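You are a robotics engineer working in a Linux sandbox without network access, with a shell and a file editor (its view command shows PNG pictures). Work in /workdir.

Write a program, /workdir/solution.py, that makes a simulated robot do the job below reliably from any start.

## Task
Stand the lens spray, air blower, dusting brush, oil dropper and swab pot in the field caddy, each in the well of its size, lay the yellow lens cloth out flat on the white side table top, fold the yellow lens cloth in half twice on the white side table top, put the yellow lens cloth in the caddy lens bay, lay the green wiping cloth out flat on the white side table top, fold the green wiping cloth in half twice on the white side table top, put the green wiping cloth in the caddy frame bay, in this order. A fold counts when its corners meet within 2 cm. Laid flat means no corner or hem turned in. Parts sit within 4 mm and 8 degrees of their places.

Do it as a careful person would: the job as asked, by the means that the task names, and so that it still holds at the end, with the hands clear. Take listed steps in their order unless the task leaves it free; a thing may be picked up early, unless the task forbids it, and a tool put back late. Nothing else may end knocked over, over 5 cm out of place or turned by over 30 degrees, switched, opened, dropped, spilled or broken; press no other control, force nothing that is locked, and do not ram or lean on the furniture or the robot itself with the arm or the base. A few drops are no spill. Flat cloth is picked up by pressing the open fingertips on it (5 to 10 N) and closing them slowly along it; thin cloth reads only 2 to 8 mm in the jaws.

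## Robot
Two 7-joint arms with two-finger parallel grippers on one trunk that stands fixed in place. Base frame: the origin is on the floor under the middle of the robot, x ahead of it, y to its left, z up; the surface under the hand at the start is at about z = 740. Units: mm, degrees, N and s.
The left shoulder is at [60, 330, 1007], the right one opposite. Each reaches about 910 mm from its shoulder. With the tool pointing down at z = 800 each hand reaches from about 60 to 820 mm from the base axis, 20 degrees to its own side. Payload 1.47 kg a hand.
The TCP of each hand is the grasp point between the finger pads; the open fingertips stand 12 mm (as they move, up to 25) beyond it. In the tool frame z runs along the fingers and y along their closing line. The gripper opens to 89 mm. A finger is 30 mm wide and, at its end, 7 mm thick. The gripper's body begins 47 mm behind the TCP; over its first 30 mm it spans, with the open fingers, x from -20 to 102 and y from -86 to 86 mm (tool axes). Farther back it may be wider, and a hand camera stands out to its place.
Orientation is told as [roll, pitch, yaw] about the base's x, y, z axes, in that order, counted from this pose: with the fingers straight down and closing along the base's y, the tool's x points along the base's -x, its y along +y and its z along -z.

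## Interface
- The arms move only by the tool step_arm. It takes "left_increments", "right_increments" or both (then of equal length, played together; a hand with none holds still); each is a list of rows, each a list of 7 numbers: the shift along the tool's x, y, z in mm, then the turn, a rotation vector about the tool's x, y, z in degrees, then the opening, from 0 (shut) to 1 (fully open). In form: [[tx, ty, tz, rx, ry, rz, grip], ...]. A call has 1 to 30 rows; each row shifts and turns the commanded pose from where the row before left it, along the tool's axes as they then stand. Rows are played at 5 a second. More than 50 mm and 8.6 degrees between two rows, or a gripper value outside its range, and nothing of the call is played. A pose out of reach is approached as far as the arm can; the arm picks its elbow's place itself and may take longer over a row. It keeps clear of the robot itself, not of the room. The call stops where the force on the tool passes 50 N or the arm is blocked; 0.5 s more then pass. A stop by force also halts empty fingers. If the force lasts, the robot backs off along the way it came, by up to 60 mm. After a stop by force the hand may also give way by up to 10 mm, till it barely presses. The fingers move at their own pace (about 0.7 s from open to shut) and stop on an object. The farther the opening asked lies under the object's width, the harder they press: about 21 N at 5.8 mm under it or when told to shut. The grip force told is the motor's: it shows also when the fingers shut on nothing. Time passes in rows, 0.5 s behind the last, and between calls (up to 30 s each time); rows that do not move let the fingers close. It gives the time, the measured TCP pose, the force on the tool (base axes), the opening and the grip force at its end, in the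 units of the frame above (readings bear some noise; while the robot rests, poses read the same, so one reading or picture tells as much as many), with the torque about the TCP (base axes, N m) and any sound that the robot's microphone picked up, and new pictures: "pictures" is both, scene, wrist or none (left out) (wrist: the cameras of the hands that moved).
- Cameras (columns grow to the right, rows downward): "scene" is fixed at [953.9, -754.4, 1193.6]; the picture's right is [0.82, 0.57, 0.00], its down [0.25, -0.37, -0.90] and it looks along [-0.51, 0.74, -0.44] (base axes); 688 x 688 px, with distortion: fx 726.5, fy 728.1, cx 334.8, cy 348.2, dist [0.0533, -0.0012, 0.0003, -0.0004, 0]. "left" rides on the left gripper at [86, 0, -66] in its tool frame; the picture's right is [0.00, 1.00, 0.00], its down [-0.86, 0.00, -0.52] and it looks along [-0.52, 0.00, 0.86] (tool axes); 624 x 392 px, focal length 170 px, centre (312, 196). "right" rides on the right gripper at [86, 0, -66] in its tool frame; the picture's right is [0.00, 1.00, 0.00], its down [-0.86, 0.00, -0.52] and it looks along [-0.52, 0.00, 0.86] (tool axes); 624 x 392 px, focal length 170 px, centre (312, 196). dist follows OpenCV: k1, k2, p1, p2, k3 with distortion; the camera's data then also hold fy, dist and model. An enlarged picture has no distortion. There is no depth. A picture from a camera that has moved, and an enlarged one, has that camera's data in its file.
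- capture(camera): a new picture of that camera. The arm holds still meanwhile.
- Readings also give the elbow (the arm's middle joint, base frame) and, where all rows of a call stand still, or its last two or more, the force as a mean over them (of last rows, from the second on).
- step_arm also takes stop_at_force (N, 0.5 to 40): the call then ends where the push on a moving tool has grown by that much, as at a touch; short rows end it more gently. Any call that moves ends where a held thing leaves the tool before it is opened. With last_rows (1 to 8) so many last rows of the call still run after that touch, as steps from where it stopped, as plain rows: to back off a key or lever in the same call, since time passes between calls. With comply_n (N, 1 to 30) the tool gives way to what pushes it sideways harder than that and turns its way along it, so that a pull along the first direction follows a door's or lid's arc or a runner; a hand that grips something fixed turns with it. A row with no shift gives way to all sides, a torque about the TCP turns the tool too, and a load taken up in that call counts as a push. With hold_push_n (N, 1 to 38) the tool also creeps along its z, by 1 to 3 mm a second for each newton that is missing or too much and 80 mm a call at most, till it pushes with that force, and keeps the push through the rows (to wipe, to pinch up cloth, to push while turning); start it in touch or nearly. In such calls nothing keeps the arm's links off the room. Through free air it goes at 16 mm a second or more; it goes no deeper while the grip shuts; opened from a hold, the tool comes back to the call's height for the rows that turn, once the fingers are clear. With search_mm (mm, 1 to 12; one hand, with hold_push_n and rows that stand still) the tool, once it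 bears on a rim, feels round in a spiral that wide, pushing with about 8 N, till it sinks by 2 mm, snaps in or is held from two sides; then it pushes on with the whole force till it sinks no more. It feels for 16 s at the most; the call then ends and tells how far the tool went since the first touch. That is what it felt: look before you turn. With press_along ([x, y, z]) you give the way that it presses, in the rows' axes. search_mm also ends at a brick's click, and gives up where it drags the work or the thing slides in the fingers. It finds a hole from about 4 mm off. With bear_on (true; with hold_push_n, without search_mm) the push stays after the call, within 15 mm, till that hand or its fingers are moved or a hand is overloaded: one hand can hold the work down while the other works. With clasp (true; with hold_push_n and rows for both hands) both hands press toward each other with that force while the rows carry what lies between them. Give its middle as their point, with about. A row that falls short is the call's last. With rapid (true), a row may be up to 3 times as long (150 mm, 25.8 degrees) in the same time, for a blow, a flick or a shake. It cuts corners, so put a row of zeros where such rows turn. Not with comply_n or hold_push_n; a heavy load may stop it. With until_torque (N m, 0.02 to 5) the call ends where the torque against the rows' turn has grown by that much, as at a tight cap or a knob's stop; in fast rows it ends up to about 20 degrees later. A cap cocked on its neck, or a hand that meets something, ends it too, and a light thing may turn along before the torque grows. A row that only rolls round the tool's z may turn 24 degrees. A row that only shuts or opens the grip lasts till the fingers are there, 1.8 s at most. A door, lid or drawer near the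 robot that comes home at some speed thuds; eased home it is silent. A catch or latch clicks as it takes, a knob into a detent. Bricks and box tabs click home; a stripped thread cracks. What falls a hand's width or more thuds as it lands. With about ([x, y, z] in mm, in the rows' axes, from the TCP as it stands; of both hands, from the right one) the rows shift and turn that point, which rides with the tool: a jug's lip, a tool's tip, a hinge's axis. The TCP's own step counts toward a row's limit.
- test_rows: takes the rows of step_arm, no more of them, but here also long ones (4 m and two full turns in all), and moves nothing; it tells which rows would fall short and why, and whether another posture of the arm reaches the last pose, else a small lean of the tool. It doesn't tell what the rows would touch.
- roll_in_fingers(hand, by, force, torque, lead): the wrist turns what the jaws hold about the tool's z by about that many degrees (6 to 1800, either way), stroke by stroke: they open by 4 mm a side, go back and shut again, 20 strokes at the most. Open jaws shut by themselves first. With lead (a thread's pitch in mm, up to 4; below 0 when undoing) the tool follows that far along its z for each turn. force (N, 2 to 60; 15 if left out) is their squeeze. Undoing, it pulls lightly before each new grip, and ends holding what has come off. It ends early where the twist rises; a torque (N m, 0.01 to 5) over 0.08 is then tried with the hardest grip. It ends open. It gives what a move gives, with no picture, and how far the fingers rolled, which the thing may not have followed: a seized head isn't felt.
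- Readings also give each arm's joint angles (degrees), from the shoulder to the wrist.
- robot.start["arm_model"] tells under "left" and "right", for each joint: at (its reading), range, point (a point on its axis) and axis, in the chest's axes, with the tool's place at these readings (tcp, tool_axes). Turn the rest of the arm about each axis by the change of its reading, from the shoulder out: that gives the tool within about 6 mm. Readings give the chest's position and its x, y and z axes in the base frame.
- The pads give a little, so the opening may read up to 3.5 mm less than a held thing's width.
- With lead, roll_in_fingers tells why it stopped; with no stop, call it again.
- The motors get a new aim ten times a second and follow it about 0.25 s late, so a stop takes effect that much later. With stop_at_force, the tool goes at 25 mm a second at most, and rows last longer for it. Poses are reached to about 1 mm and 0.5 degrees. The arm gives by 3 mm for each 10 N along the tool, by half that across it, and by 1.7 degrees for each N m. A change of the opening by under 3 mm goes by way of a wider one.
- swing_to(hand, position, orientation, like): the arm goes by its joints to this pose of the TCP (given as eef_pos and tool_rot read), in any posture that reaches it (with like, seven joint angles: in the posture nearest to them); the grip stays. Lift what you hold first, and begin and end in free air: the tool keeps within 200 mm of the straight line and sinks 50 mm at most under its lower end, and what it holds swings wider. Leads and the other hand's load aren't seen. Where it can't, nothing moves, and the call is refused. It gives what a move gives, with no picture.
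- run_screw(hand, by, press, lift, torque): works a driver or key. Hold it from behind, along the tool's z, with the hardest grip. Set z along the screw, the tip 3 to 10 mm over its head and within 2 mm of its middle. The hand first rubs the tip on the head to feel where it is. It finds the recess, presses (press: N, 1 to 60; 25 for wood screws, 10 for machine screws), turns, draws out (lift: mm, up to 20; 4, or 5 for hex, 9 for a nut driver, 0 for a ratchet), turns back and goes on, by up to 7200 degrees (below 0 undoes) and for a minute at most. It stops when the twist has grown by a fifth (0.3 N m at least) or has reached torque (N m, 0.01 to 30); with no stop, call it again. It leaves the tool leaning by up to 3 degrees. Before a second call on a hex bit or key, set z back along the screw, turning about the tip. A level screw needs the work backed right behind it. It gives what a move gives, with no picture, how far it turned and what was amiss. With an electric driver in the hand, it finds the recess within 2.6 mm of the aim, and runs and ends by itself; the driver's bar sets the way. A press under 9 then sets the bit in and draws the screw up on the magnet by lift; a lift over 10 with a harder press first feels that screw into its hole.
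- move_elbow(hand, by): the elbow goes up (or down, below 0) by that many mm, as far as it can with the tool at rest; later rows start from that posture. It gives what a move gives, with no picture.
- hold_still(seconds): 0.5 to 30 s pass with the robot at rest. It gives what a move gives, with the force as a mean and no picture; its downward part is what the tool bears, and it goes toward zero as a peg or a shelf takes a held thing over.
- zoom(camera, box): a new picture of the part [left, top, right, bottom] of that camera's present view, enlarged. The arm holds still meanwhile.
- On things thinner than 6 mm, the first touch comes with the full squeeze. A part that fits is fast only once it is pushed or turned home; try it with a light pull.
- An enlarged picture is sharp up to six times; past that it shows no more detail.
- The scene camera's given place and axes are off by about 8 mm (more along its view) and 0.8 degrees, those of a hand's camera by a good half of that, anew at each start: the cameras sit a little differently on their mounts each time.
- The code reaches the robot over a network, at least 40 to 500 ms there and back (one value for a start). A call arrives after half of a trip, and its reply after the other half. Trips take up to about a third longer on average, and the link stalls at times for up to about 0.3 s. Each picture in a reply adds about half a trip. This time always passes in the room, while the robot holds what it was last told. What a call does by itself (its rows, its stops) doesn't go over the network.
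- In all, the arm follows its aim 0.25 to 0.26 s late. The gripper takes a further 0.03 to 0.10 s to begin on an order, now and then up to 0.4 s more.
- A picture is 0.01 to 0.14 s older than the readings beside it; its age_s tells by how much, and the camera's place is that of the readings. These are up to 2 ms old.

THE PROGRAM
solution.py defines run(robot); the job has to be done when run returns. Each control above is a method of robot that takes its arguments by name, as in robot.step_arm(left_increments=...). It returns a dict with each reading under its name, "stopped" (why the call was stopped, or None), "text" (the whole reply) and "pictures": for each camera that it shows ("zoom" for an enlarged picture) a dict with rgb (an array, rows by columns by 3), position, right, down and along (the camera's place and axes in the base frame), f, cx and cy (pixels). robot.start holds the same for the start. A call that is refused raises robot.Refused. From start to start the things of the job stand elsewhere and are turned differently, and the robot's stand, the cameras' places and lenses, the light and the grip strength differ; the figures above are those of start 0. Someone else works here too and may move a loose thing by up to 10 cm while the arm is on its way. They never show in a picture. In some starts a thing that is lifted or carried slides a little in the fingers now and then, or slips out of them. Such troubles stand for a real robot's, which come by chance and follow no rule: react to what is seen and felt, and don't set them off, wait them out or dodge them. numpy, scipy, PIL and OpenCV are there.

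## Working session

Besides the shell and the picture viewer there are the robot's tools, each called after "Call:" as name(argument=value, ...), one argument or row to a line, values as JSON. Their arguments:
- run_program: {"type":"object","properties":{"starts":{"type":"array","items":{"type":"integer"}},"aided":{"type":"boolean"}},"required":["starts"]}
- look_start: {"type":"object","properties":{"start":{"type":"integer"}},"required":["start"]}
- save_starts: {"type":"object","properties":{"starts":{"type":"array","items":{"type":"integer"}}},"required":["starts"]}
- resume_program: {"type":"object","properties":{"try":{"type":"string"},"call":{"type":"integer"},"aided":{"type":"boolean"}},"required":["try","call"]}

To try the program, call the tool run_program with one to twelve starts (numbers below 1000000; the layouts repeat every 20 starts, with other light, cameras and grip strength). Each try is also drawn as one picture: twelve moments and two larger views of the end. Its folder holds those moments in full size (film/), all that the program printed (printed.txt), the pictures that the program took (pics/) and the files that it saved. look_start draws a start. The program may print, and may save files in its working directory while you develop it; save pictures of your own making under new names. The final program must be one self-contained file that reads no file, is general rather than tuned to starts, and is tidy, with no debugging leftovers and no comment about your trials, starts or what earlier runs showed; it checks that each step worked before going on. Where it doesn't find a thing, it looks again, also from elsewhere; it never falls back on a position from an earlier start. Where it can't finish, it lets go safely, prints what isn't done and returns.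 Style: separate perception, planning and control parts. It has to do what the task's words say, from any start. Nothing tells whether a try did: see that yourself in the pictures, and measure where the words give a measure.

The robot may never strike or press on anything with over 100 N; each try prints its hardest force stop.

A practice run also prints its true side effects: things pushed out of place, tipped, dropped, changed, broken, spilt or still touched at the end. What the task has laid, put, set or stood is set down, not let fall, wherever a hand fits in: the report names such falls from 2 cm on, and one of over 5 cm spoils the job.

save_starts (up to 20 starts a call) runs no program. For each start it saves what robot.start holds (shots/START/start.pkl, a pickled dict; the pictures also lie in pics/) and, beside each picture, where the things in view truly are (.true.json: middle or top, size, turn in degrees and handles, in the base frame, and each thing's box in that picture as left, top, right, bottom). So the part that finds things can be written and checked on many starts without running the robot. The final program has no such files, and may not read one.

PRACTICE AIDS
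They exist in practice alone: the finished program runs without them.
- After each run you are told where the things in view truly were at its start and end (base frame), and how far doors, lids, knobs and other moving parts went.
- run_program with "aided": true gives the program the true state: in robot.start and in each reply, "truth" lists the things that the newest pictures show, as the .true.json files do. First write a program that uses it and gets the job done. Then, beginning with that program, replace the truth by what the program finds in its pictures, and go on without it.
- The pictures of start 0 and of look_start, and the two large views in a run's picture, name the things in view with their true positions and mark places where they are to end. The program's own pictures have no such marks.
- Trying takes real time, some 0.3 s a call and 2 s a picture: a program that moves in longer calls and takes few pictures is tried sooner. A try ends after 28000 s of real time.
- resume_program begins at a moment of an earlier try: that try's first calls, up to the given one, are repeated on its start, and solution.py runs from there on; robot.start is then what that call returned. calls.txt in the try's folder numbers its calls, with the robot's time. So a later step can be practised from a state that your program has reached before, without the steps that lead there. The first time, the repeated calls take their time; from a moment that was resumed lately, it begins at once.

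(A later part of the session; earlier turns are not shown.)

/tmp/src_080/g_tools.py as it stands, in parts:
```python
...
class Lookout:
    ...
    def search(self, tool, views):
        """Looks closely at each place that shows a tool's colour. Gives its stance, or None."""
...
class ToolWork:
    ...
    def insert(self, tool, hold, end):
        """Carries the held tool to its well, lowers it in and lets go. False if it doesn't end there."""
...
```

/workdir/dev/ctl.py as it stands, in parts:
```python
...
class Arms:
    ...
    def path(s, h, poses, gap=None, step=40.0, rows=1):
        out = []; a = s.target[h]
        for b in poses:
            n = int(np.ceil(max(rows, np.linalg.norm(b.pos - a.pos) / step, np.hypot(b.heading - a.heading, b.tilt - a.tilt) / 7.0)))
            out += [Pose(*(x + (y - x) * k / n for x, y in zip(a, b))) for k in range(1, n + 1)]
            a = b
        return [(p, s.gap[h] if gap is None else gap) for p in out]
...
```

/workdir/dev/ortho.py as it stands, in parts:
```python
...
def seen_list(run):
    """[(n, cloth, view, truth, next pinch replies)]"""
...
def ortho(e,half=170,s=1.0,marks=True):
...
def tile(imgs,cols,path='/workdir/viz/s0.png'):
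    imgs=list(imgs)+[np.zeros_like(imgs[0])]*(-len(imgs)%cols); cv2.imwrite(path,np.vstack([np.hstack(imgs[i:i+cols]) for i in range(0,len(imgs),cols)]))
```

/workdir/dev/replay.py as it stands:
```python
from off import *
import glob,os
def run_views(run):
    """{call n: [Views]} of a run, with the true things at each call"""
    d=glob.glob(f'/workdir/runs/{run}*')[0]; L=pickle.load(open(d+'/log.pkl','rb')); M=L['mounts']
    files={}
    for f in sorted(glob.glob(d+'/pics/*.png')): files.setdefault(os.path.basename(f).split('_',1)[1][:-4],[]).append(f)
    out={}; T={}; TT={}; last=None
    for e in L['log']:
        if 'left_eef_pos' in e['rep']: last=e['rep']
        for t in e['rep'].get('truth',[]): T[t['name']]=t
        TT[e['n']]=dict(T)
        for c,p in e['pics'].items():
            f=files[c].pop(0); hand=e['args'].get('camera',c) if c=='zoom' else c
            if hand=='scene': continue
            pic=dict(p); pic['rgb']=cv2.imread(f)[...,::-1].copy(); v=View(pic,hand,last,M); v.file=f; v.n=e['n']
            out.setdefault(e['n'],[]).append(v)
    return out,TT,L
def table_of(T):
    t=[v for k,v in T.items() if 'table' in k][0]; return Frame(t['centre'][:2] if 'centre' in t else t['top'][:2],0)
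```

```bash
cd /workdir; cat > /tmp/v5.py <<'E'
import sys; sys.path.insert(0,'/workdir/dev')
from ortho import *
imgs=[]
for d in sorted(glob.glob(f'/workdir/runs/{sys.argv[1]}*'))[:int(sys.argv[2])]:
    S=seen_list(os.path.basename(d)); N=[int(l[1:].split()[0]) for l in open(d+'/printed.txt') if 'STEP quarter' in l]
    for n in N:
        i=max(i for i,e in enumerate(S) if e['n']<=n)
        imgs+=[cv2.resize(ortho(x,h,110/h),(220,220)) for x,h in zip([S[i-2],S[i-1],S[i]],(150,140,90))]
tile(imgs[:45],9)
E
python3 /tmp/v5.py 081 7
```

```text
(no output)
```

View /workdir/viz/s0.png

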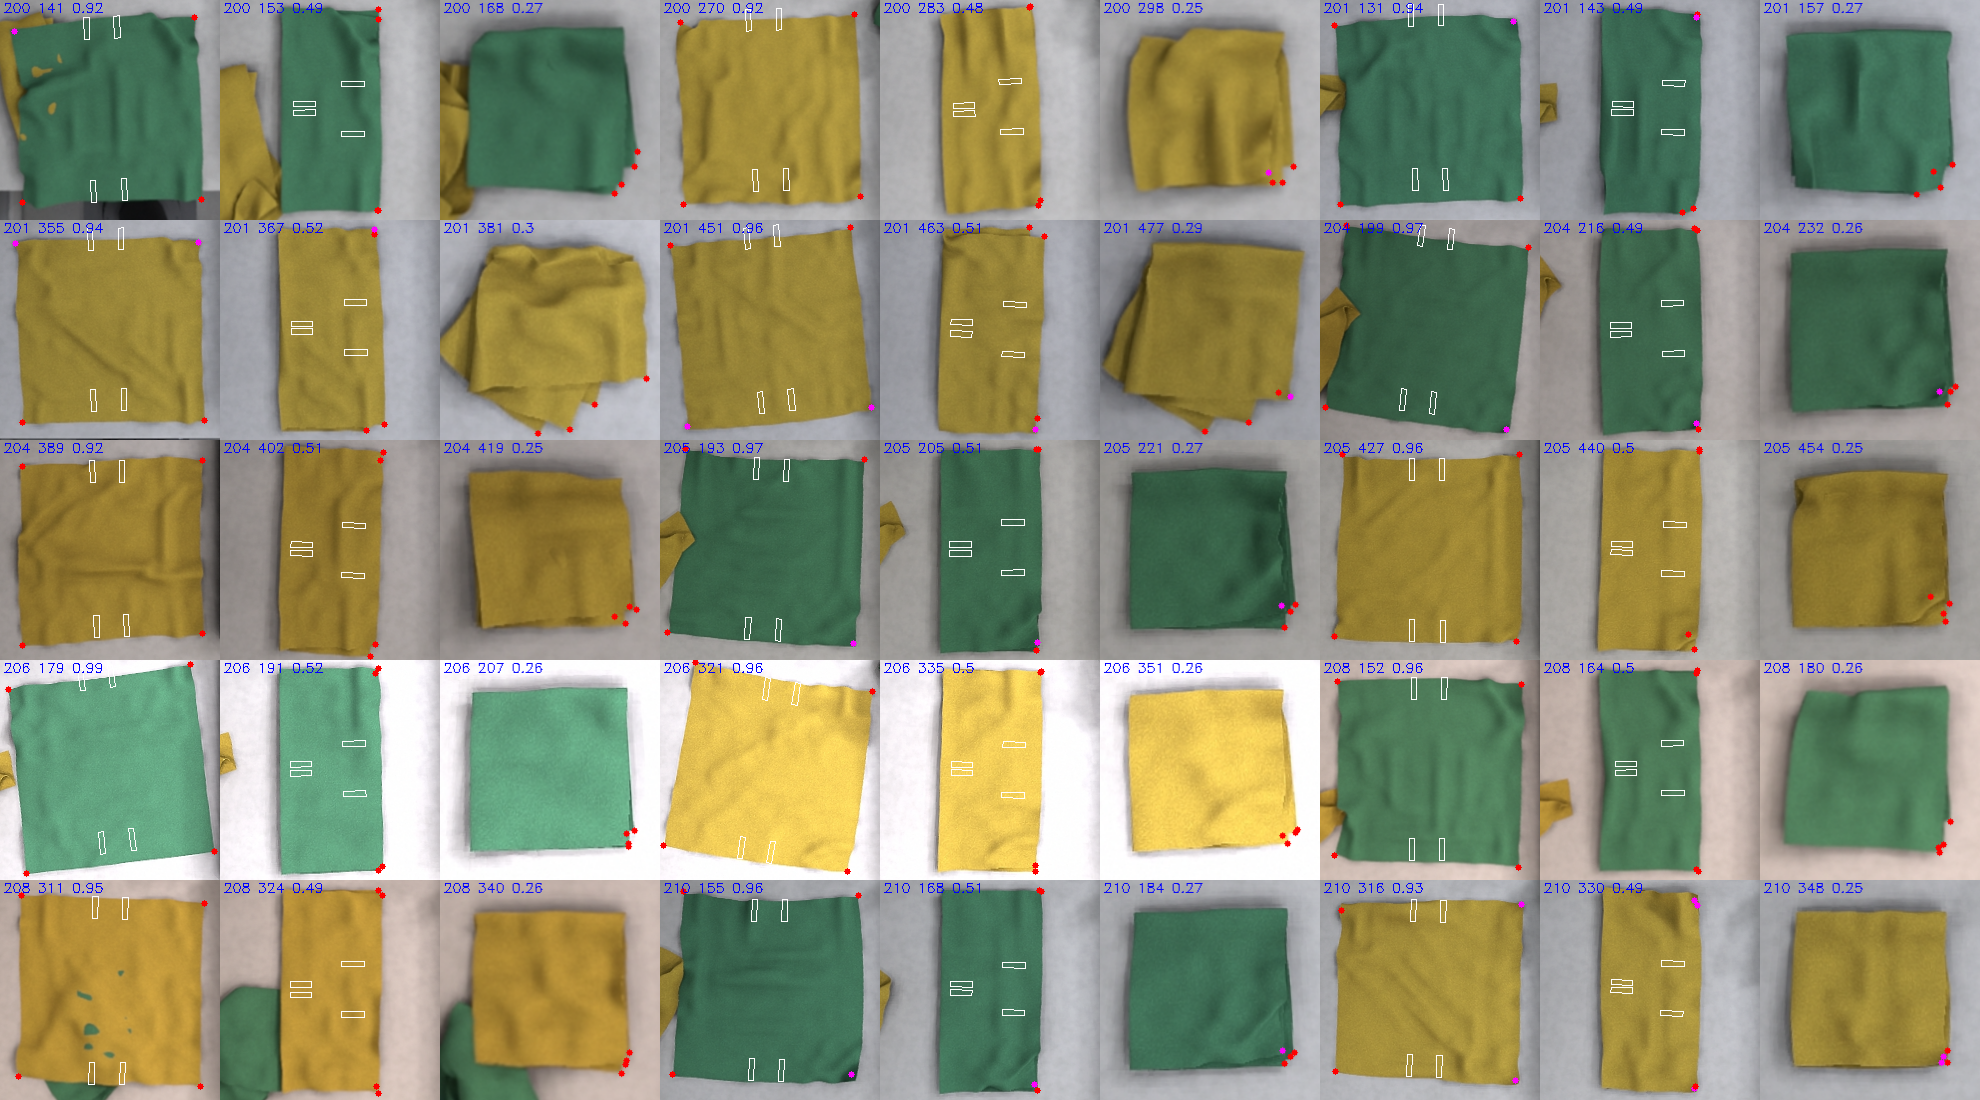

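```bash
cd /workdir; cat > /tmp/g1.py <<'E'
import glob,re,sys,json,numpy as np,cv2
sys.path.insert(0,'/workdir/dev')
C=lambda s:np.array(json.loads(re.findall(r'\[\[.*?\]\]',s)[-1]))
f=lambda M:' '.join('%3d,%3d'%tuple(r) for r in M)
R=[]
for d in sorted(glob.glob(f'/workdir/runs/{sys.argv[1]}*')):
    L=open(d+'/printed.txt').read().split('\n'); k=0
    for i,l in enumerate(L):
        seg=L[:i][::-1]; g=lambda k,n=0:[x for x in seg if k in x][n]
        if 'STEP quarter' in l:
            B=C(g('SEEN',2)); m=B.mean(0); o=np.lexsort((B[:,1]<m[1],B[:,0]>m[0]))[[1,0,2,3]]; k=0
        if ' RG ' in l and 'EMPTY' not in l:
            w=l.split(); M=[np.array(json.loads(x))[o] for x in re.findall(r'\[\[.*?\]\]',l)]; H=C(g('hangs'))[o]; k+=1
            rel=lambda A:A[:,:2]-A[:2,:2].mean(0)
            sp=max(np.linalg.norm(a-b) for a in M[0] for b in M[0])
            if sp<42: R.append((w[4],w[6][0],d[-3:],k,w[5],int(w[7]),re.search(r'\(([\d. ]+)\)',l)[1],f((M[1]-M[0])[:,:2]),f(rel(M[0])),f(np.c_[H[:,2],H[:,1]]),f(rel(M[2]))))
for r in sorted(R): print(*r[:6],r[6].ljust(9),'pre',r[8],'|mv',r[7],'|hang',r[9],'|post',r[10])
ims=[]
for r in sorted(R):
    if r[3]<=3:
        d=glob.glob(f'/workdir/runs/{sys.argv[1]}_start{r[2]}')[0]; Z=sorted(p for p in glob.glob(d+'/pics/*zoom.png') if r[5]<=int(p.split('/')[-1].split('_')[0])<=r[5]+4)[:2]
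        if len(Z)==2:
            im=np.vstack([cv2.resize(cv2.imread(p),(170,150)) for p in Z]); cv2.putText(im,f'{r[0]} {r[2]} {r[6]}',(2,12),0,.42,(0,0,255),1); ims.append(im)
ims+=[np.zeros_like(ims[0])]*(-len(ims)%11); cv2.imwrite('/workdir/viz/s0.png',np.vstack([np.hstack(ims[i:i+11]) for i in range(0,len(ims),11)]))
E
python3 /tmp/g1.py 081 | cut -c1-200
```

```text
S1 g 201 4 tab 213 8.10      pre   6, -8  -6,  8   5, -6  13,-22 |mv   1, -1   0, -1   0, -1   1, -1 |hang -117,-60 -136,-46 -134,-54 -133,-64 |post   8, -9  -8,  9  -3,  0  -1,-15
S1 g 204 1 tab 238 3.70      pre   5,  3  -5, -3   5, -5   9, -9 |mv  -2,  4  -5,  3  -5,  2  -5,  2 |hang -111,-54 -138,-55 -131,-54 -134,-56 |post   9,  1  -9, -1   1, -7   2,-10
S1 g 205 3 tab 262 6.50      pre  11,  0 -11,  0  -8, -3  -9, -2 |mv  -2,  1  -2,  1  -2,  1  -2,  1 |hang -112,-48 -139,-50 -140,-42 -144,-42 |post  12, -2 -12,  2  -9, -4 -11, -4
S1 g 206 1 tab 213 8.80      pre   1,  0  -1,  0   9,  1  12, -5 |mv  -2,  7  -5,  7  -5,  6  -5,  5 |hang -146,  4 -160, -8 -154,-20 -152,-33 |post   5,  3  -5, -3   3,-23   9,-35
S1 g 208 3 tab 221 4.40      pre   5, -7  -5,  7  -2,-20  12,-25 |mv  -7,  3  -5,  3  -6,  3  -7,  3 |hang -138,-53 -176,  4 -176,-24 -138,-60 |post  33,-53 -33, 53 -43, 35  37,-60
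S1 g 212 3 tab 221 5.50      pre   6,  0  -6,  0  12, -7 -15, -7 |mv  -5,  3  -4,  2  -5,  0  -3,  1 |hang -130,-40 -142,-38 -137,-54 -153,-58 |post   6, -1  -6,  1   3,-13  -9,-16
S1 g 215 2 tab 259 3.90      pre   3, -1  -3,  1  -1,-21  -2,-19 |mv   0,  2  -4,  3  -4,  3  -4,  3 |hang -117,-42 -144,-10 -157,-42 -156,-44 |post  10,-14 -10, 14 -19,-12 -19,-13
S1 g 217 2 tab 305 4.70      pre   1, -4  -1,  4 -29, 12  -5,  1 |mv   1,  0   1,  0   1,  0   1,  0 |hang -120,-55 -122,-45 -151,-40 -130,-48 |post   1, -4  -1,  4 -28,  9  -3, -2
S2 g 201 5 tab 229 8.30      pre   8, -9  -8,  9  -3,  0  -1,-15 |mv   3, -1   2, -1   3, -1   3, -1 |hang -116,-67 -138,-46 -137,-50 -136,-62 |post   8,-12  -8, 12  -6,  5  -5,-10
S2 g 205 2 tab 245 3.70      pre  16, -1 -16,  1  -4, -6  -6, -6 |mv  -4,  6  -3,  6  -3,  6  -1,  5 |hang -116,-37 -140,-47 -142,-33 -146,-32 |post  11,  0 -11,  0  -8, -3  -9, -2
S2 g 210 2 tab 206 9.30      pre   9, -3  -9,  3   0,-16   4,-19 |mv  -1,  1  -1,  1  -1,  1  -1,  1 |hang -117,-39 -176, 15 -176, 14 -143,-54 |post  47,-48 -47, 48 -38, 82  40,-68
S2 g 212 4 tab 237 4.40      pre   6, -1  -6,  1   3,-13  -9,-16 |mv   2,  4   1,  5   0,  5  -1,  5 |hang -110,-51 -132,-48 -130,-61 -146,-63 |post   7, -3  -7,  3  -6, -7 -19, -8
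S2 g 214 1 tab 236 3.40      pre   3,  1  -3, -1   9, -2  19, -8 |mv   4, -2   3, -3   4, -3   4, -2 |hang -125,-48 -144,-43 -127,-56 -130,-54 |post   7, -2  -7,  2  16,-16  15,-15
S2 g 217 1 tab 288 3.30      pre   1, -5  -1,  5 -15,  7   8, -2 |mv   6,  1   6,  1   1,  2   0,  2 |hang -121,-60 -124,-52 -154,-50 -131,-58 |post   1, -4  -1,  4 -29, 12  -5,  1
S2 y 200 1 tab 304 2.70      pre   4,  5  -4, -5  -4,  2   9,-14 |mv   2,  4  -1,  3  -1,  3  -2,  2 |hang -122,-21 -140,-42 -141,-42 -133,-54 |post   4, 11  -4,-11  -5, -9   7,-22
S2 y 206 2 tab 374 1.10      pre   3,  0  -3,  0   4,-23   1,-22 |mv  -2,  0  -1,  0  -2,  0  -1,  0 |hang -143, 48 -176, 56 -176, 53 -179,-16 |post -31,  9  31, -9  35,-21 -54,-51
S3 g 201 1 tab 164 7.60      pre   3,-10  -3, 10  16, -4  22,-20 |mv   3,  0   2, -3   2, -2   3, -2 |hang -102,-71 -119,-53 -109,-58 -114,-62 |post   7,-10  -7, 10   4,  2  -2,  1
S3 g 205 4 tab 278 4.10      pre  12, -2 -12,  2  -9, -4 -11, -4 |mv  -1, 10  -2, 11  -3, 11  -1, 10 |hang -99,-38 -124,-43 -126,-48 -140,-42 |post  10,  0 -10,  0  -8, -8 -19, -3
S3 g 212 1 tab 188 8.40      pre   5, -3  -5,  3  19, -7  22,-13 |mv  -2,  4  -1,  3  -2,  2  -2,  2 |hang -110,-60 -123,-62 -104,-70 -130,-69 |post   5,  1  -5, -1  18,-10  -5, -8
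S3 g 215 1 tab 242 10.70     pre   0,  0   0,  0   1,-19  19,-21 |mv   3, -4   3, -4   5, -4   6, -3 |hang -111,-48 -118,-47 -117,-71 -118,-67 |post   3, -1  -3,  1  -1,-21  -2,-19
S3 y 200 2 tab 321 8.50      pre   4, 11  -4,-11  -5, -9   7,-22 |mv  -8,  2  -8,  3  -8,  3  -9,  3 |hang -118,-30 -174, 20 -174,  1 -118,-85 |post  54, -9 -54,  9 -61,107  67,-70
S3 y 205 1 bay 460 6.70      pre  10,  6 -10, -6  -4, -4   4, -9 |mv -10,  7 -11,  9 -11,  9 -11,  8 |hang -102,-38 -123,-50 -120,-55 -125,-52 |post -18,  9  18, -9  17,-16  23,-11
S3 y 210 2 tab 371 3.00      pre   3, -2  -3,  2  -7, -8   5,-11 |mv   6, -9   4,-11   6,-11   8, -9 |hang -100,-55 -115,-49 -116,-50 -118,-43 |post   5, -2  -5,  2  -8, -9  -3, -7
T0 g 201 2 tab 179 7.80 6.80 pre   7,-10  -7, 10   4,  2  -2,  1 |mv   0,  0   1, -2   1, -1   1, -2 |hang -120,-67 -139,-50 -132,-61 -129,-50 |post   8,-11  -8, 11   2,  0  13,-16
T0 g 205 1 tab 226 5.30 9.20 pre   9,  1  -9, -1   4, -6  10,-10 |mv  12, -1  -3,  2  -5,  2  -5,  2 |hang -108,-50 -141,-64 -134,-66 -139,-63 |post  16, -1 -16,  1  -4, -6  -6, -6
T0 g 208 2 tab 202 3.20 4.20 pre   0, -3   0,  3   2,-11  17,-17 |mv   3, -2   3, -2   2, -1   2, -2 |hang -131,-54 -146,-43 -146,-65 -136,-70 |post   5, -7  -5,  7  -2,-20  12,-25
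T0 g 210 1 tab 189 3.50 4.10 pre   5,  1  -5, -1   0, -6   3, -9 |mv  -1,  8  -5,  7  -3,  4  -2,  4 |hang -120,-54 -148,-47 -142,-64 -142,-63 |post   9, -3  -9,  3   0,-16   4,-19
T0 g 212 6 bay 271 4.90 4.50 pre   7, -1  -7,  1  -5,-13 -18,-11 |mv   4, -4   2, -4   3, -4   2, -4 |hang -112,-58 -137,-55 -139,-71 -156,-60 |post  -8, -4   8,  4  47,-14  62,-10
T0 g 219 1 bay 419 3.90 3.30 pre   0,  2   0, -2  10,  4  22,-23 |mv  -3, -1  -3, -2  -2, -1   0, -1 |hang -128,-51 -133,-58 -129,-46 -138,-55 |post  -7,  5   7, -5  16,  8  29, -3
T0 y 206 1 tab 356 2.70 4.10 pre   3,  2  -3, -2   6, -8   8,-10 |mv  -3,  6  -4,  6  -1,  0  -1,  0 |hang -132,-25 -139,-28 -137,-61 -141,-61 |post   3,  0  -3,  0   4,-23   1,-22
T0 y 208 1 tab 345 3.80 5.10 pre  -2,  0   2,  0  -9,  3   8, -2 |mv   0, -2  -1,  0  -1, -1  -1, -2 |hang -135,-65 -165,-32 -167,-38 -142,-61 |post  14,-18 -14, 18 -14, 11  11,-15
T0 y 212 1 tab 397 2.60 2.10 pre   4,  2  -4, -2  10, -5  19,-11 |mv  -1,  4  -3,  5  -3,  2  -3,  1 |hang -132,-27 -166, 28 -167,-23 -142,-60 |post  16,-27 -16, 27  -9, -9  18,-52
T1 g 200 1 tab 173 6.10 3.90 pre   3, -3  -3,  3  18,-13  30,-16 |mv   0,  1   1,  0   1, -1   1, -1 |hang -140,-48 -187, 30 -188,  3 -128,-66 |post  25,-44 -25, 44 -25, 44  40,-53
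T1 g 201 3 tab 195 7.80 4.50 pre   8,-11  -8, 11   2,  0  13,-16 |mv   2, -3   2, -2   2, -1   2, -1 |hang -123,-56 -137,-49 -130,-62 -126,-68 |post   6, -8  -6,  8   5, -6  13,-22
T1 g 205 6 bay 311 6.00 5.60 pre  10, -1 -10,  1  -5,-17 -13,-13 |mv  -2,  0  -2,  1  -2,  0  -2,  0 |hang -115,-56 -133,-53 -142,-64 -153,-67 |post -24,  0  24,  0  26,-29  44,-21
T1 g 208 1 tab 185 3.60 4.10 pre  -2,  0   2,  0   4, -3  23, -9 |mv   1,  1   1,  1   0,  0   1,  0 |hang -134,-48 -137,-52 -138,-62 -122,-66 |post   0, -3   0,  3   2,-11  17,-17
T1 g 217 3 tab 320 6.10 5.00 pre   1, -4  -1,  4 -28,  9  -3, -2 |mv   0,  0   1, -1   0, -2   1, -1 |hang -118,-64 -120,-55 -152,-50 -127,-58 |post   3, -4  -3,  4 -31, 10  -4, -1
T1 y 204 1 tab 424 8.90 2.00 pre   7, -1  -7,  1  -1, 10   5, -7 |mv   1, -1   1, -2   2, -3   4, -3 |hang -119,-58 -194, 75 -196, 53 -150,-55 |post  30,-74 -30, 74 -35, 49   3,-74
T2 g 201 6 bay 244 3.50 6.40 pre   8,-12  -8, 12  -6,  5  -5,-10 |mv   1, -7  -4,  1  -2,  1   1, -1 |hang -103,-68 -119,-44 -118,-54 -120,-64 |post  -1,-16   1, 16  22,  1  25, -8
T2 g 204 2 tab 253 3.90 3.80 pre   9,  1  -9, -1   1, -7   2,-10 |mv   2,  3   2,  4   0,  4   0,  4 |hang -104,-52 -125,-55 -137,-63 -139,-65 |post   9,  1  -9, -1 -13,-15 -12,-18
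T2 g 212 2 tab 203 6.50 6.50 pre   5,  1  -5, -1  18,-10  -5, -8 |mv  -2, -3  -4,  0  -1,  0  -1, -2 |hang -112,-52 -124,-53 -113,-65 -143,-66 |post   6,  0  -6,  0  12, -7 -15, -7
T2 y 210 1 tab 353 9.30 7.90 pre   2, -1  -2,  1  -2, -4   7, -4 |mv  -5, -5  -6, -5  -8, -4  -8, -4 |hang -104,-77 -126,-64 -127,-71 -125,-69 |post   3, -2  -3,  2  -7, -8   5,-11
T3 g 212 5 tab 253 4.40 4.50 pre   7, -3  -7,  3  -6, -7 -19, -8 |mv   3,  2   2,  1   3,  1   3,  1 |hang -109,-69 -130,-64 -135,-75 -154,-68 |post   7, -1  -7,  1  -5,-13 -18,-11
T4 g 204 3 tab 271 3.60 2.80 pre   9,  1  -9, -1 -13,-15 -12,-18 |mv  -4,  6  -5,  7  -6,  2  -6,  2 |hang -120,-51 -166, -2 -182,-27 -154,-69 |post  23,-27 -23, 27 -38,  0  -7,-49
T4 g 205 5 tab 293 2.90 5.30 pre  10,  0 -10,  0  -8, -8 -19, -3 |mv  -6,  8  -7,  9  -6,  8  -4,  7 |hang -119,-47 -144,-41 -142,-60 -156,-52 |post  10, -1 -10,  1  -5,-17 -13,-13
T4 g 206 2 bay 228 5.20 4.80 pre   5,  3  -5, -3   3,-23   9,-35 |mv  -3, -1  -4, 17  -5, 14  -7, 14 |hang -126,-57 -190,124 -193,113 -143,-53 |post  -4,-75   4, 75  24, 50  20,-86
T4 g 214 2 tab 251 3.70 8.20 pre   7, -2  -7,  2  16,-16  15,-15 |mv  -1, 10  -4, 12  -7,  8  -7,  8 |hang -129,-42 -177, 22 -169,-25 -140,-59 |post  21,-34 -21, 34 -13,-18  17,-56
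```

View /workdir/viz/s0.png

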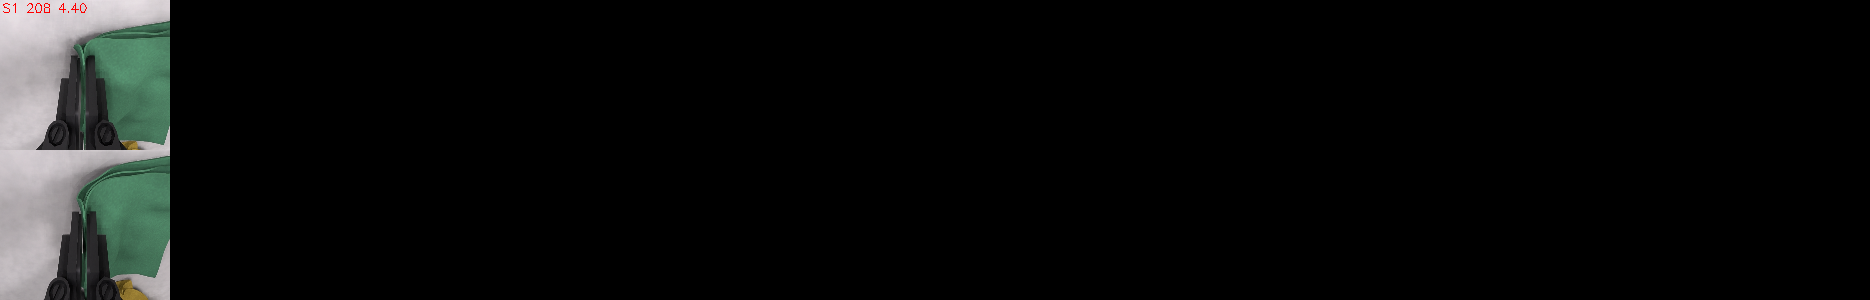

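```bash
cd /workdir; ls; wc -l src/*.py; cat src/h_cloths.py
```

```text
dev
pics
runs
shots
solution.py
src
start0
viz
   166 src/a_common.py
   193 src/b_view.py
   273 src/c_things.py
   136 src/d_cloth.py
   359 src/e_plan.py
   241 src/e_plan2.py
   181 src/f_arms.py
   342 src/g_tools.py
   284 src/h_cloths.py
    31 src/i_job.py
  2206 total


# ======================================================================================
# Control: laying out, folding and stowing the cloths
# ======================================================================================

FOLDING_TRIES, LAYING_TRIES = 4, 12


class ClothWork:
    """Every move hangs a cloth from the fingers and lays it down along a slope, so that it trails flat."""

    def __init__(self, arms, lookout):
        self.arms, self.lookout, self.scene = arms, lookout, lookout.scene
        self.random = np.random.default_rng(0)
        self.place, self.missed = None, []

    def stow(self, cloth):
        """Lays a cloth flat, folds it twice and puts it in its bay; begins anew where a step miscarries."""
        self.place = self.scene.heaps.pop(cloth).frame.origin
        outline = self.look(cloth)
        for _ in range(FOLDING_TRIES):
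            outline = self.lay_flat(cloth, outline)
            for step, worked in ((self.halve, Outline.is_halved), (self.quarter, Outline.is_quartered),
                                 (self.even_corners, Outline.is_quartered),
                                 (self.put_in_bay, lambda seen: self.in_bay(cloth, seen))):
                outline, done = self.attempt(cloth, step, outline)
                done = done and worked(outline)
                note('STEP', step.__name__, done, done)
                if not done:
                    break
            else:
                return
        raise Trouble(f"the {cloth.name} did not keep its folds")

    def look(self, cloth):
        outline = self.lookout.cloth_outline(cloth, self.place)
        self.place = outline.middle
        note('SEEN', cloth.colour, outline.area, outline.size, outline.corner_gaps(), true_state(cloth), spreads(cloth))
        return outline

    def attempt(self, cloth, step, outline):
        """Does a step, again if its pinch came up empty. Gives the new outline and whether it was done."""
        for _ in range(3):
            try:
                done = step(cloth, outline)
            except Blocked:
                return self.look(cloth), False
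            outline = self.look(cloth)
            if done:
                break
        return outline, done

    def lay_flat(self, cloth, outline):
        """Hangs the cloth out by two corners, or draws it out by one to bare some, until it lies flat."""
        memory, vain = Memory([], []), 3 * (outline.area < 0.4 * CLOTH_SIDE ** 2)
        for count in range(LAYING_TRIES):

            def luck():
                return self.random.uniform(0.0, np.clip(0.3 * (count - 5), 0.01, 1.0))

            pair = vain < 3 and plan_pair(outline, self.scene, memory, luck)
            pinches = pair or plan_single(outline, self.scene, memory, luck)
            if pinches is None:
                raise Trouble(f"the {cloth.name} lies out of reach")
            if self.pinch(pinches, twice=True):
                with contextlib.suppress(Blocked):
                    memory = Memory((self.hang_out if pair else self.draw_out)(outline, pinches), [])
            else:
                memory.missed.extend(pinches[hand].pose.pos[:2] for hand in self.missed)
            before, outline = outline, self.look(cloth)
            if outline.is_spread():
                outline = self.smooth_corners(cloth, outline, memory.held)
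            if outline.is_flat():
                return outline
            vain = vain + 1 if pair and outline.area < min(0.6 * CLOTH_SIDE ** 2, 1.12 * before.area) else 0
        raise Trouble(f"the {cloth.name} could not be laid flat")

    def smooth_corners(self, cloth, outline, held):
        """Strokes the corners outward that are short or have just been held: one finger holds the cloth
        down, and the other one skims it as the jaws open."""
        arms, corners = self.arms, outline.corners()
        for corner, opposite, gap in zip(corners, np.roll(corners, 2, axis=0), outline.corner_gaps()):
            if gap > 7 or any(length(corner - place) < 70 for place in held):
                hand, pinch = plan_smoothing(corner, unit(opposite - corner), self.scene)
                note('  smooth', hand, corner, gap)
                if hand and self.press_on({hand: pinch}, 5.0):
                    pose = arms.pose[hand]
                    arms.play({hand: [(raised(shifted_by(pose, pinch.anchor * (pinch.gap - each) / 2),
                                              pose.pos[2] + fingertip(each) - fingertip(pinch.gap)), each)
                                      for each in (*np.linspace(pinch.gap, 86, 12)[1:], 86)]}, hold_push_n=5.0)
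                    arms.go(hand, raised(arms.pose[hand], 810))
        return self.look(cloth)

    def empty(self, hands, least=0.85):
        return [hand for hand in hands if self.arms.opening(hand) < least]

    def held(self, hands):
        return {hand: self.arms.pose[hand] for hand in hands}

    def move(self, *keys, **options):
        """Takes the hands through these sets of poses, and on to the last if the cloth slips on the way.
        If they meet something, they lay the cloth down in the lane instead."""
        routes = {hand: [key[hand] for key in keys] for hand in keys[0]}
        for _ in range(3):
            stopped = self.arms.follow(routes, eased=True, **options)
            if not stopped:
                return
            if "left the tool" not in stopped:
                break
            routes = {hand: route[-1:] for hand, route in routes.items()}
        poses, self.place = self.held(routes), lane_place(self.scene, 150, 460)
        keys = [moved(poses, place, z) for place, z in ((middle_of(poses), 960), (self.place, 960), (self.place, 785))]
        self.arms.follow({hand: [key[hand] for key in keys] for hand in poses}, eased=True)
        self.release(poses, CORNER_GAP)
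        raise Blocked

    def press_on(self, pinches, push):
        """Sets the open fingertips down. False if the hands don't get there."""
        arms, gap = self.arms, next(iter(pinches.values())).gap
        if len(pinches) == 1:
            self.lookout.free_hand(*pinches)
        arms.follow({hand: [arms.lifted(hand, 900), within_reach(hand, raised(pinch.pose, 900))]
                     for hand, pinch in pinches.items()}, gap=gap)
        arms.follow({hand: [raised(pinch.pose, 810), raised(pinch.pose, pinch.pose.pos[2] + 18), pinch.pose]
                     for hand, pinch in pinches.items()}, rest=1)
        if not all(arms.reached(hand, pinch.pose) for hand, pinch in pinches.items()):
            note('  not reached', [arms.position(hand) - pinch.pose.pos for hand, pinch in pinches.items()])
            return False
        arms.set_gaps(pinches, gap, 3, hold_push_n=push)
        return True

    def gather(self, pinches, push):
        """Shuts the fingers slowly while they press on the cloth."""
        arms = self.arms
        for _ in range(3):
            wide = max(map(arms.opening, pinches))
            gaps = [*np.linspace(wide, 8, int(wide / 5) + 1)[1:], 0.0, 0.0, 0.0, 0.0]
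            arms.play({hand: [(shifted_by(arms.pose[hand], pinch.anchor * (wide - max(each, 2)) / 2), each)
                              for each in gaps] for hand, pinch in pinches.items()}, hold_push_n=push)
            if not arms.reply["stopped"] or max(map(arms.opening, pinches)) < 6.0:
                return
            note('  late', [arms.opening(hand) for hand in pinches])

    def pinch(self, pinches, push=7.0, in_turn=False, twice=False):
        """Gathers cloth between the fingers. False, and up again, unless each hand has got some."""
        arms, gap, self.missed = self.arms, next(iter(pinches.values())).gap, list(pinches)
        if not self.press_on(pinches, push):
            return False
        if in_turn:
            self.gather({"left": pinches["left"]}, push)
            arms.set_gaps(["right"], gap, 3, hold_push_n=push)
        self.gather({"right": pinches["right"]} if in_turn else pinches, push)
        note('  pinched', [(arms.opening(hand), arms.position(hand)) for hand in pinches])
        for hand in self.empty(pinches, 1.5) if twice else []:
            wider = wider_pinch(hand, pinches[hand], self.scene)
            if wider is not None:
                arms.go(hand, raised(arms.pose[hand], wider.pose.pos[2] + 22), gap=wider.gap, step=8)
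                arms.go(hand, raised(wider.pose, wider.pose.pos[2] + 22), wider.pose, rest=1)
                arms.set_gaps([hand], wider.gap, 3, hold_push_n=10.0)
                self.gather({hand: wider}, 10.0)
                note('  again', hand, arms.opening(hand))
        self.missed = self.empty(pinches)
        if not self.missed:
            return True
        note('  not pinched')
        self.release(pinches, gap)
        return False

    def release(self, hands, gap, spread=0.0):
        """Opens the fingers and lifts them. With spread 1, only the outer fingers of two hands move."""
        arms, poses = self.arms, self.held(hands)
        middle = middle_of(poses)
        note('  release', [(arms.opening(hand), arms.position(hand)) for hand in hands])
        arms.play({hand: [(shifted_by(pose, spread * unit(pose.pos[:2] - middle) * each / 2), each)
                          for each in (gap / 3, gap * 2 / 3, gap, gap)] for hand, pose in poses.items()})
        arms.follow({hand: [raised(arms.pose[hand], arms.pose[hand].pos[2] + 50)] for hand in hands}, step=25)

    def pat(self, hand, pose):
        """Presses down, with the nearly shut fingers, what they have just gathered."""
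        self.arms.go(hand, raised(pose, 835), raised(pose, 835), raised(pose, 795), gap=12.0, step=14)
        self.arms.go(hand, raised(pose, 762), stop_at_force=4.0)
        self.arms.go(hand, raised(pose, 830))

    def draw_out(self, outline, pinches):
        """Lifts a heap by one tip and lays it, tip first, across the lane. Gives where that ends up."""
        (hand, pinch), near = next(iter(pinches.items())), lane_place(self.scene, 30, 310)
        start, end = near + (((10, 200), (260, -80)) if hand == "left" else ((20, -100), (270, 60)))
        while reach_margin(hand, pose_at(end, 820, bearing(end - SHOULDER[hand][:2]))) < 25:
            start, end = start - (10, 0), end - (10, 0)
        poses = self.held(pinches)
        heading = pinch.pose.heading + bearing(start - end) - bearing(pinch.anchor)
        turn = easy_heading(hand, (start + end) / 2, heading) - poses[hand].heading
        self.move(carried(poses, (poses[hand].pos[:2] + outline.middle) / 2, max(900, poses[hand].pos[2])),
                  carried(poses, (outline.middle + start) / 2, 1060, turn / 2),
                  carried(poses, start, 1130, turn), rest=1)
        self.move(carried(poses, start + 0.1 * (end - start), 1090, turn),
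                  carried(poses, end + 0.1 * (start - end), 790, turn), carried(poses, end, LAID_Z, turn))
        self.release(pinches, CORNER_GAP)
        self.place = (start + end) / 2
        return [end]

    def hang_out(self, outline, pinches):
        """Lifts a cloth by two tips, draws the hem between them taut and lays it along the lane.
        Gives where they end up."""
        arms, poses = self.arms, self.held(HANDS)
        left, right = (poses[hand].pos[:2] for hand in HANDS)
        middle, turn = (left + right) / 2, wrap(90 - bearing(left - right))
        away = trails_toward_robot(outline, left, right)
        run = edge_run(self.scene, 235, 300) if away else homeward_run(self.scene)
        start = lane_place(self.scene, 60, 340) if away else run[0][0]
        self.move(carried(poses, (middle + outline.middle) / 2, 880, 0.2 * turn, tilted=1.0),
                  carried(poses, middle + 0.7 * (start - middle), 1020, 0.7 * turn, tilted=0.6),
                  carried(poses, start, 1040, turn), rest=2)
        taut = carried(poses, start, 1040, turn, max(230, length(left - right)))
        arms.follow({hand: [pose] for hand, pose in taut.items()}, step=3, stop_at_force=2.0)
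        span = length((arms.position("left") - arms.position("right"))[:2]) - 6
        note('  span', length(left - right), span, turn, 'away' if away else 'home', [arms.opening(hand) for hand in HANDS])
        holding = [hand for hand in HANDS if hand not in self.empty(HANDS)]
        if len(holding) == 1:
            self.lookout.free_hand(*holding)
            return self.draw_out(outline, {hand: pinches[hand] for hand in holding})
        self.move(*(carried(poses, place + (0, max(span / 2 - 90, 0)), z, turn, span) for place, z in run))
        held = [arms.position(hand)[:2] for hand in HANDS]
        self.release(HANDS, CORNER_GAP, spread=1.0)
        self.place = run[-1][0] + 110 * unit(start - run[-1][0])
        return held

    def halve(self, cloth, outline):
        """Lifts the cloth by its middle line, so that its halves hang together, and lays it down."""
        if not self.pinch(plan_halving(outline)):
            return False
        poses, run = self.held(HANDS), wall_run(self.scene)
        turn = self.scene.caddy.angle - poses["right"].heading
        self.move(*(carried(poses, place, z, share * turn, tilted=1.0) for place, z, share in
                    ((middle_of(poses), 850, 0), (middle_of(poses), 920, 0.5), (*run[0], 1))), step=30, rest=2)
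        note('  hangs', hang_state(self.arms, cloth))
        self.move(*(carried(poses, place, z, turn, tilted=1.0) for place, z in run[1:]), step=30)
        self.release(HANDS, 20.0)
        self.place = run[-1][0] - (0, 45)
        return True

    def lay_along(self, cloth, hands, lift, run, gap):
        """Lifts a cloth that is held side by side, and lays it along the run."""
        poses = self.held(hands)
        turn = self.scene.caddy.angle - 90 - poses["right"].heading
        keys = [moved(poses, middle_of(poses) + (ahead, 0), z, share * turn) for ahead, z, share in lift]
        keys = [leant_into_reach(key) for key in keys + [moved(poses, place, z, turn) for place, z in run]]
        self.move(*keys[:len(lift) + 1], step=32, rest=2)
        note('  hangs', hang_state(self.arms, cloth))
        self.move(*keys[len(lift) + 1:], step=30)
        self.release(hands, gap)
        self.place = run[-1][0] + 45 * unit(run[0][0] - run[-1][0])

    def quarter(self, cloth, outline):
        """Folds the halved cloth in the same way across."""
        if not self.pinch(plan_quartering(outline), push=10.0, in_turn=True):
            return False
        self.lay_along(cloth, HANDS, ((0, 850, 0), (0, 915, 0.5)), short_edge_run(self.scene), 20.0)
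        return True

    def even_corners(self, cloth, outline):
        """Nudges the quartered cloth's loose corners together from both sides."""
        pinches = plan_evening(outline)
        if not self.press_on(pinches, 3.0):
            return False
        self.arms.set_gaps(pinches, 24.0, 10, hold_push_n=3.0)
        self.release(pinches, 80.0)
        note('  unpatted', true_now(self.arms, cloth))
        self.pat("left", pinches["left"].pose)
        return True

    def put_in_bay(self, cloth, outline, push=6.0, **k):
        """Lifts the quartered cloth by its last fold and lays it in its bay."""
        if not self.pinch(plan_lifting(outline, **k), push=push):
            return False
        self.lay_homeward(bay_run(self.scene, cloth), ((10, 810, 0), (60, 890, 0.3), (70, 935, 0.6)), 16.0)
        return True

    def in_bay(self, cloth, outline):
        if not self.lookout.check_caddy("right"):
            self.lookout.find_caddy()
        inside = abs(self.scene.caddy.to_local(outline.rim) - cloth.bay) < BAY_SIZE / 2 + 10
        return bool(inside.all()) and outline.is_quartered()
```

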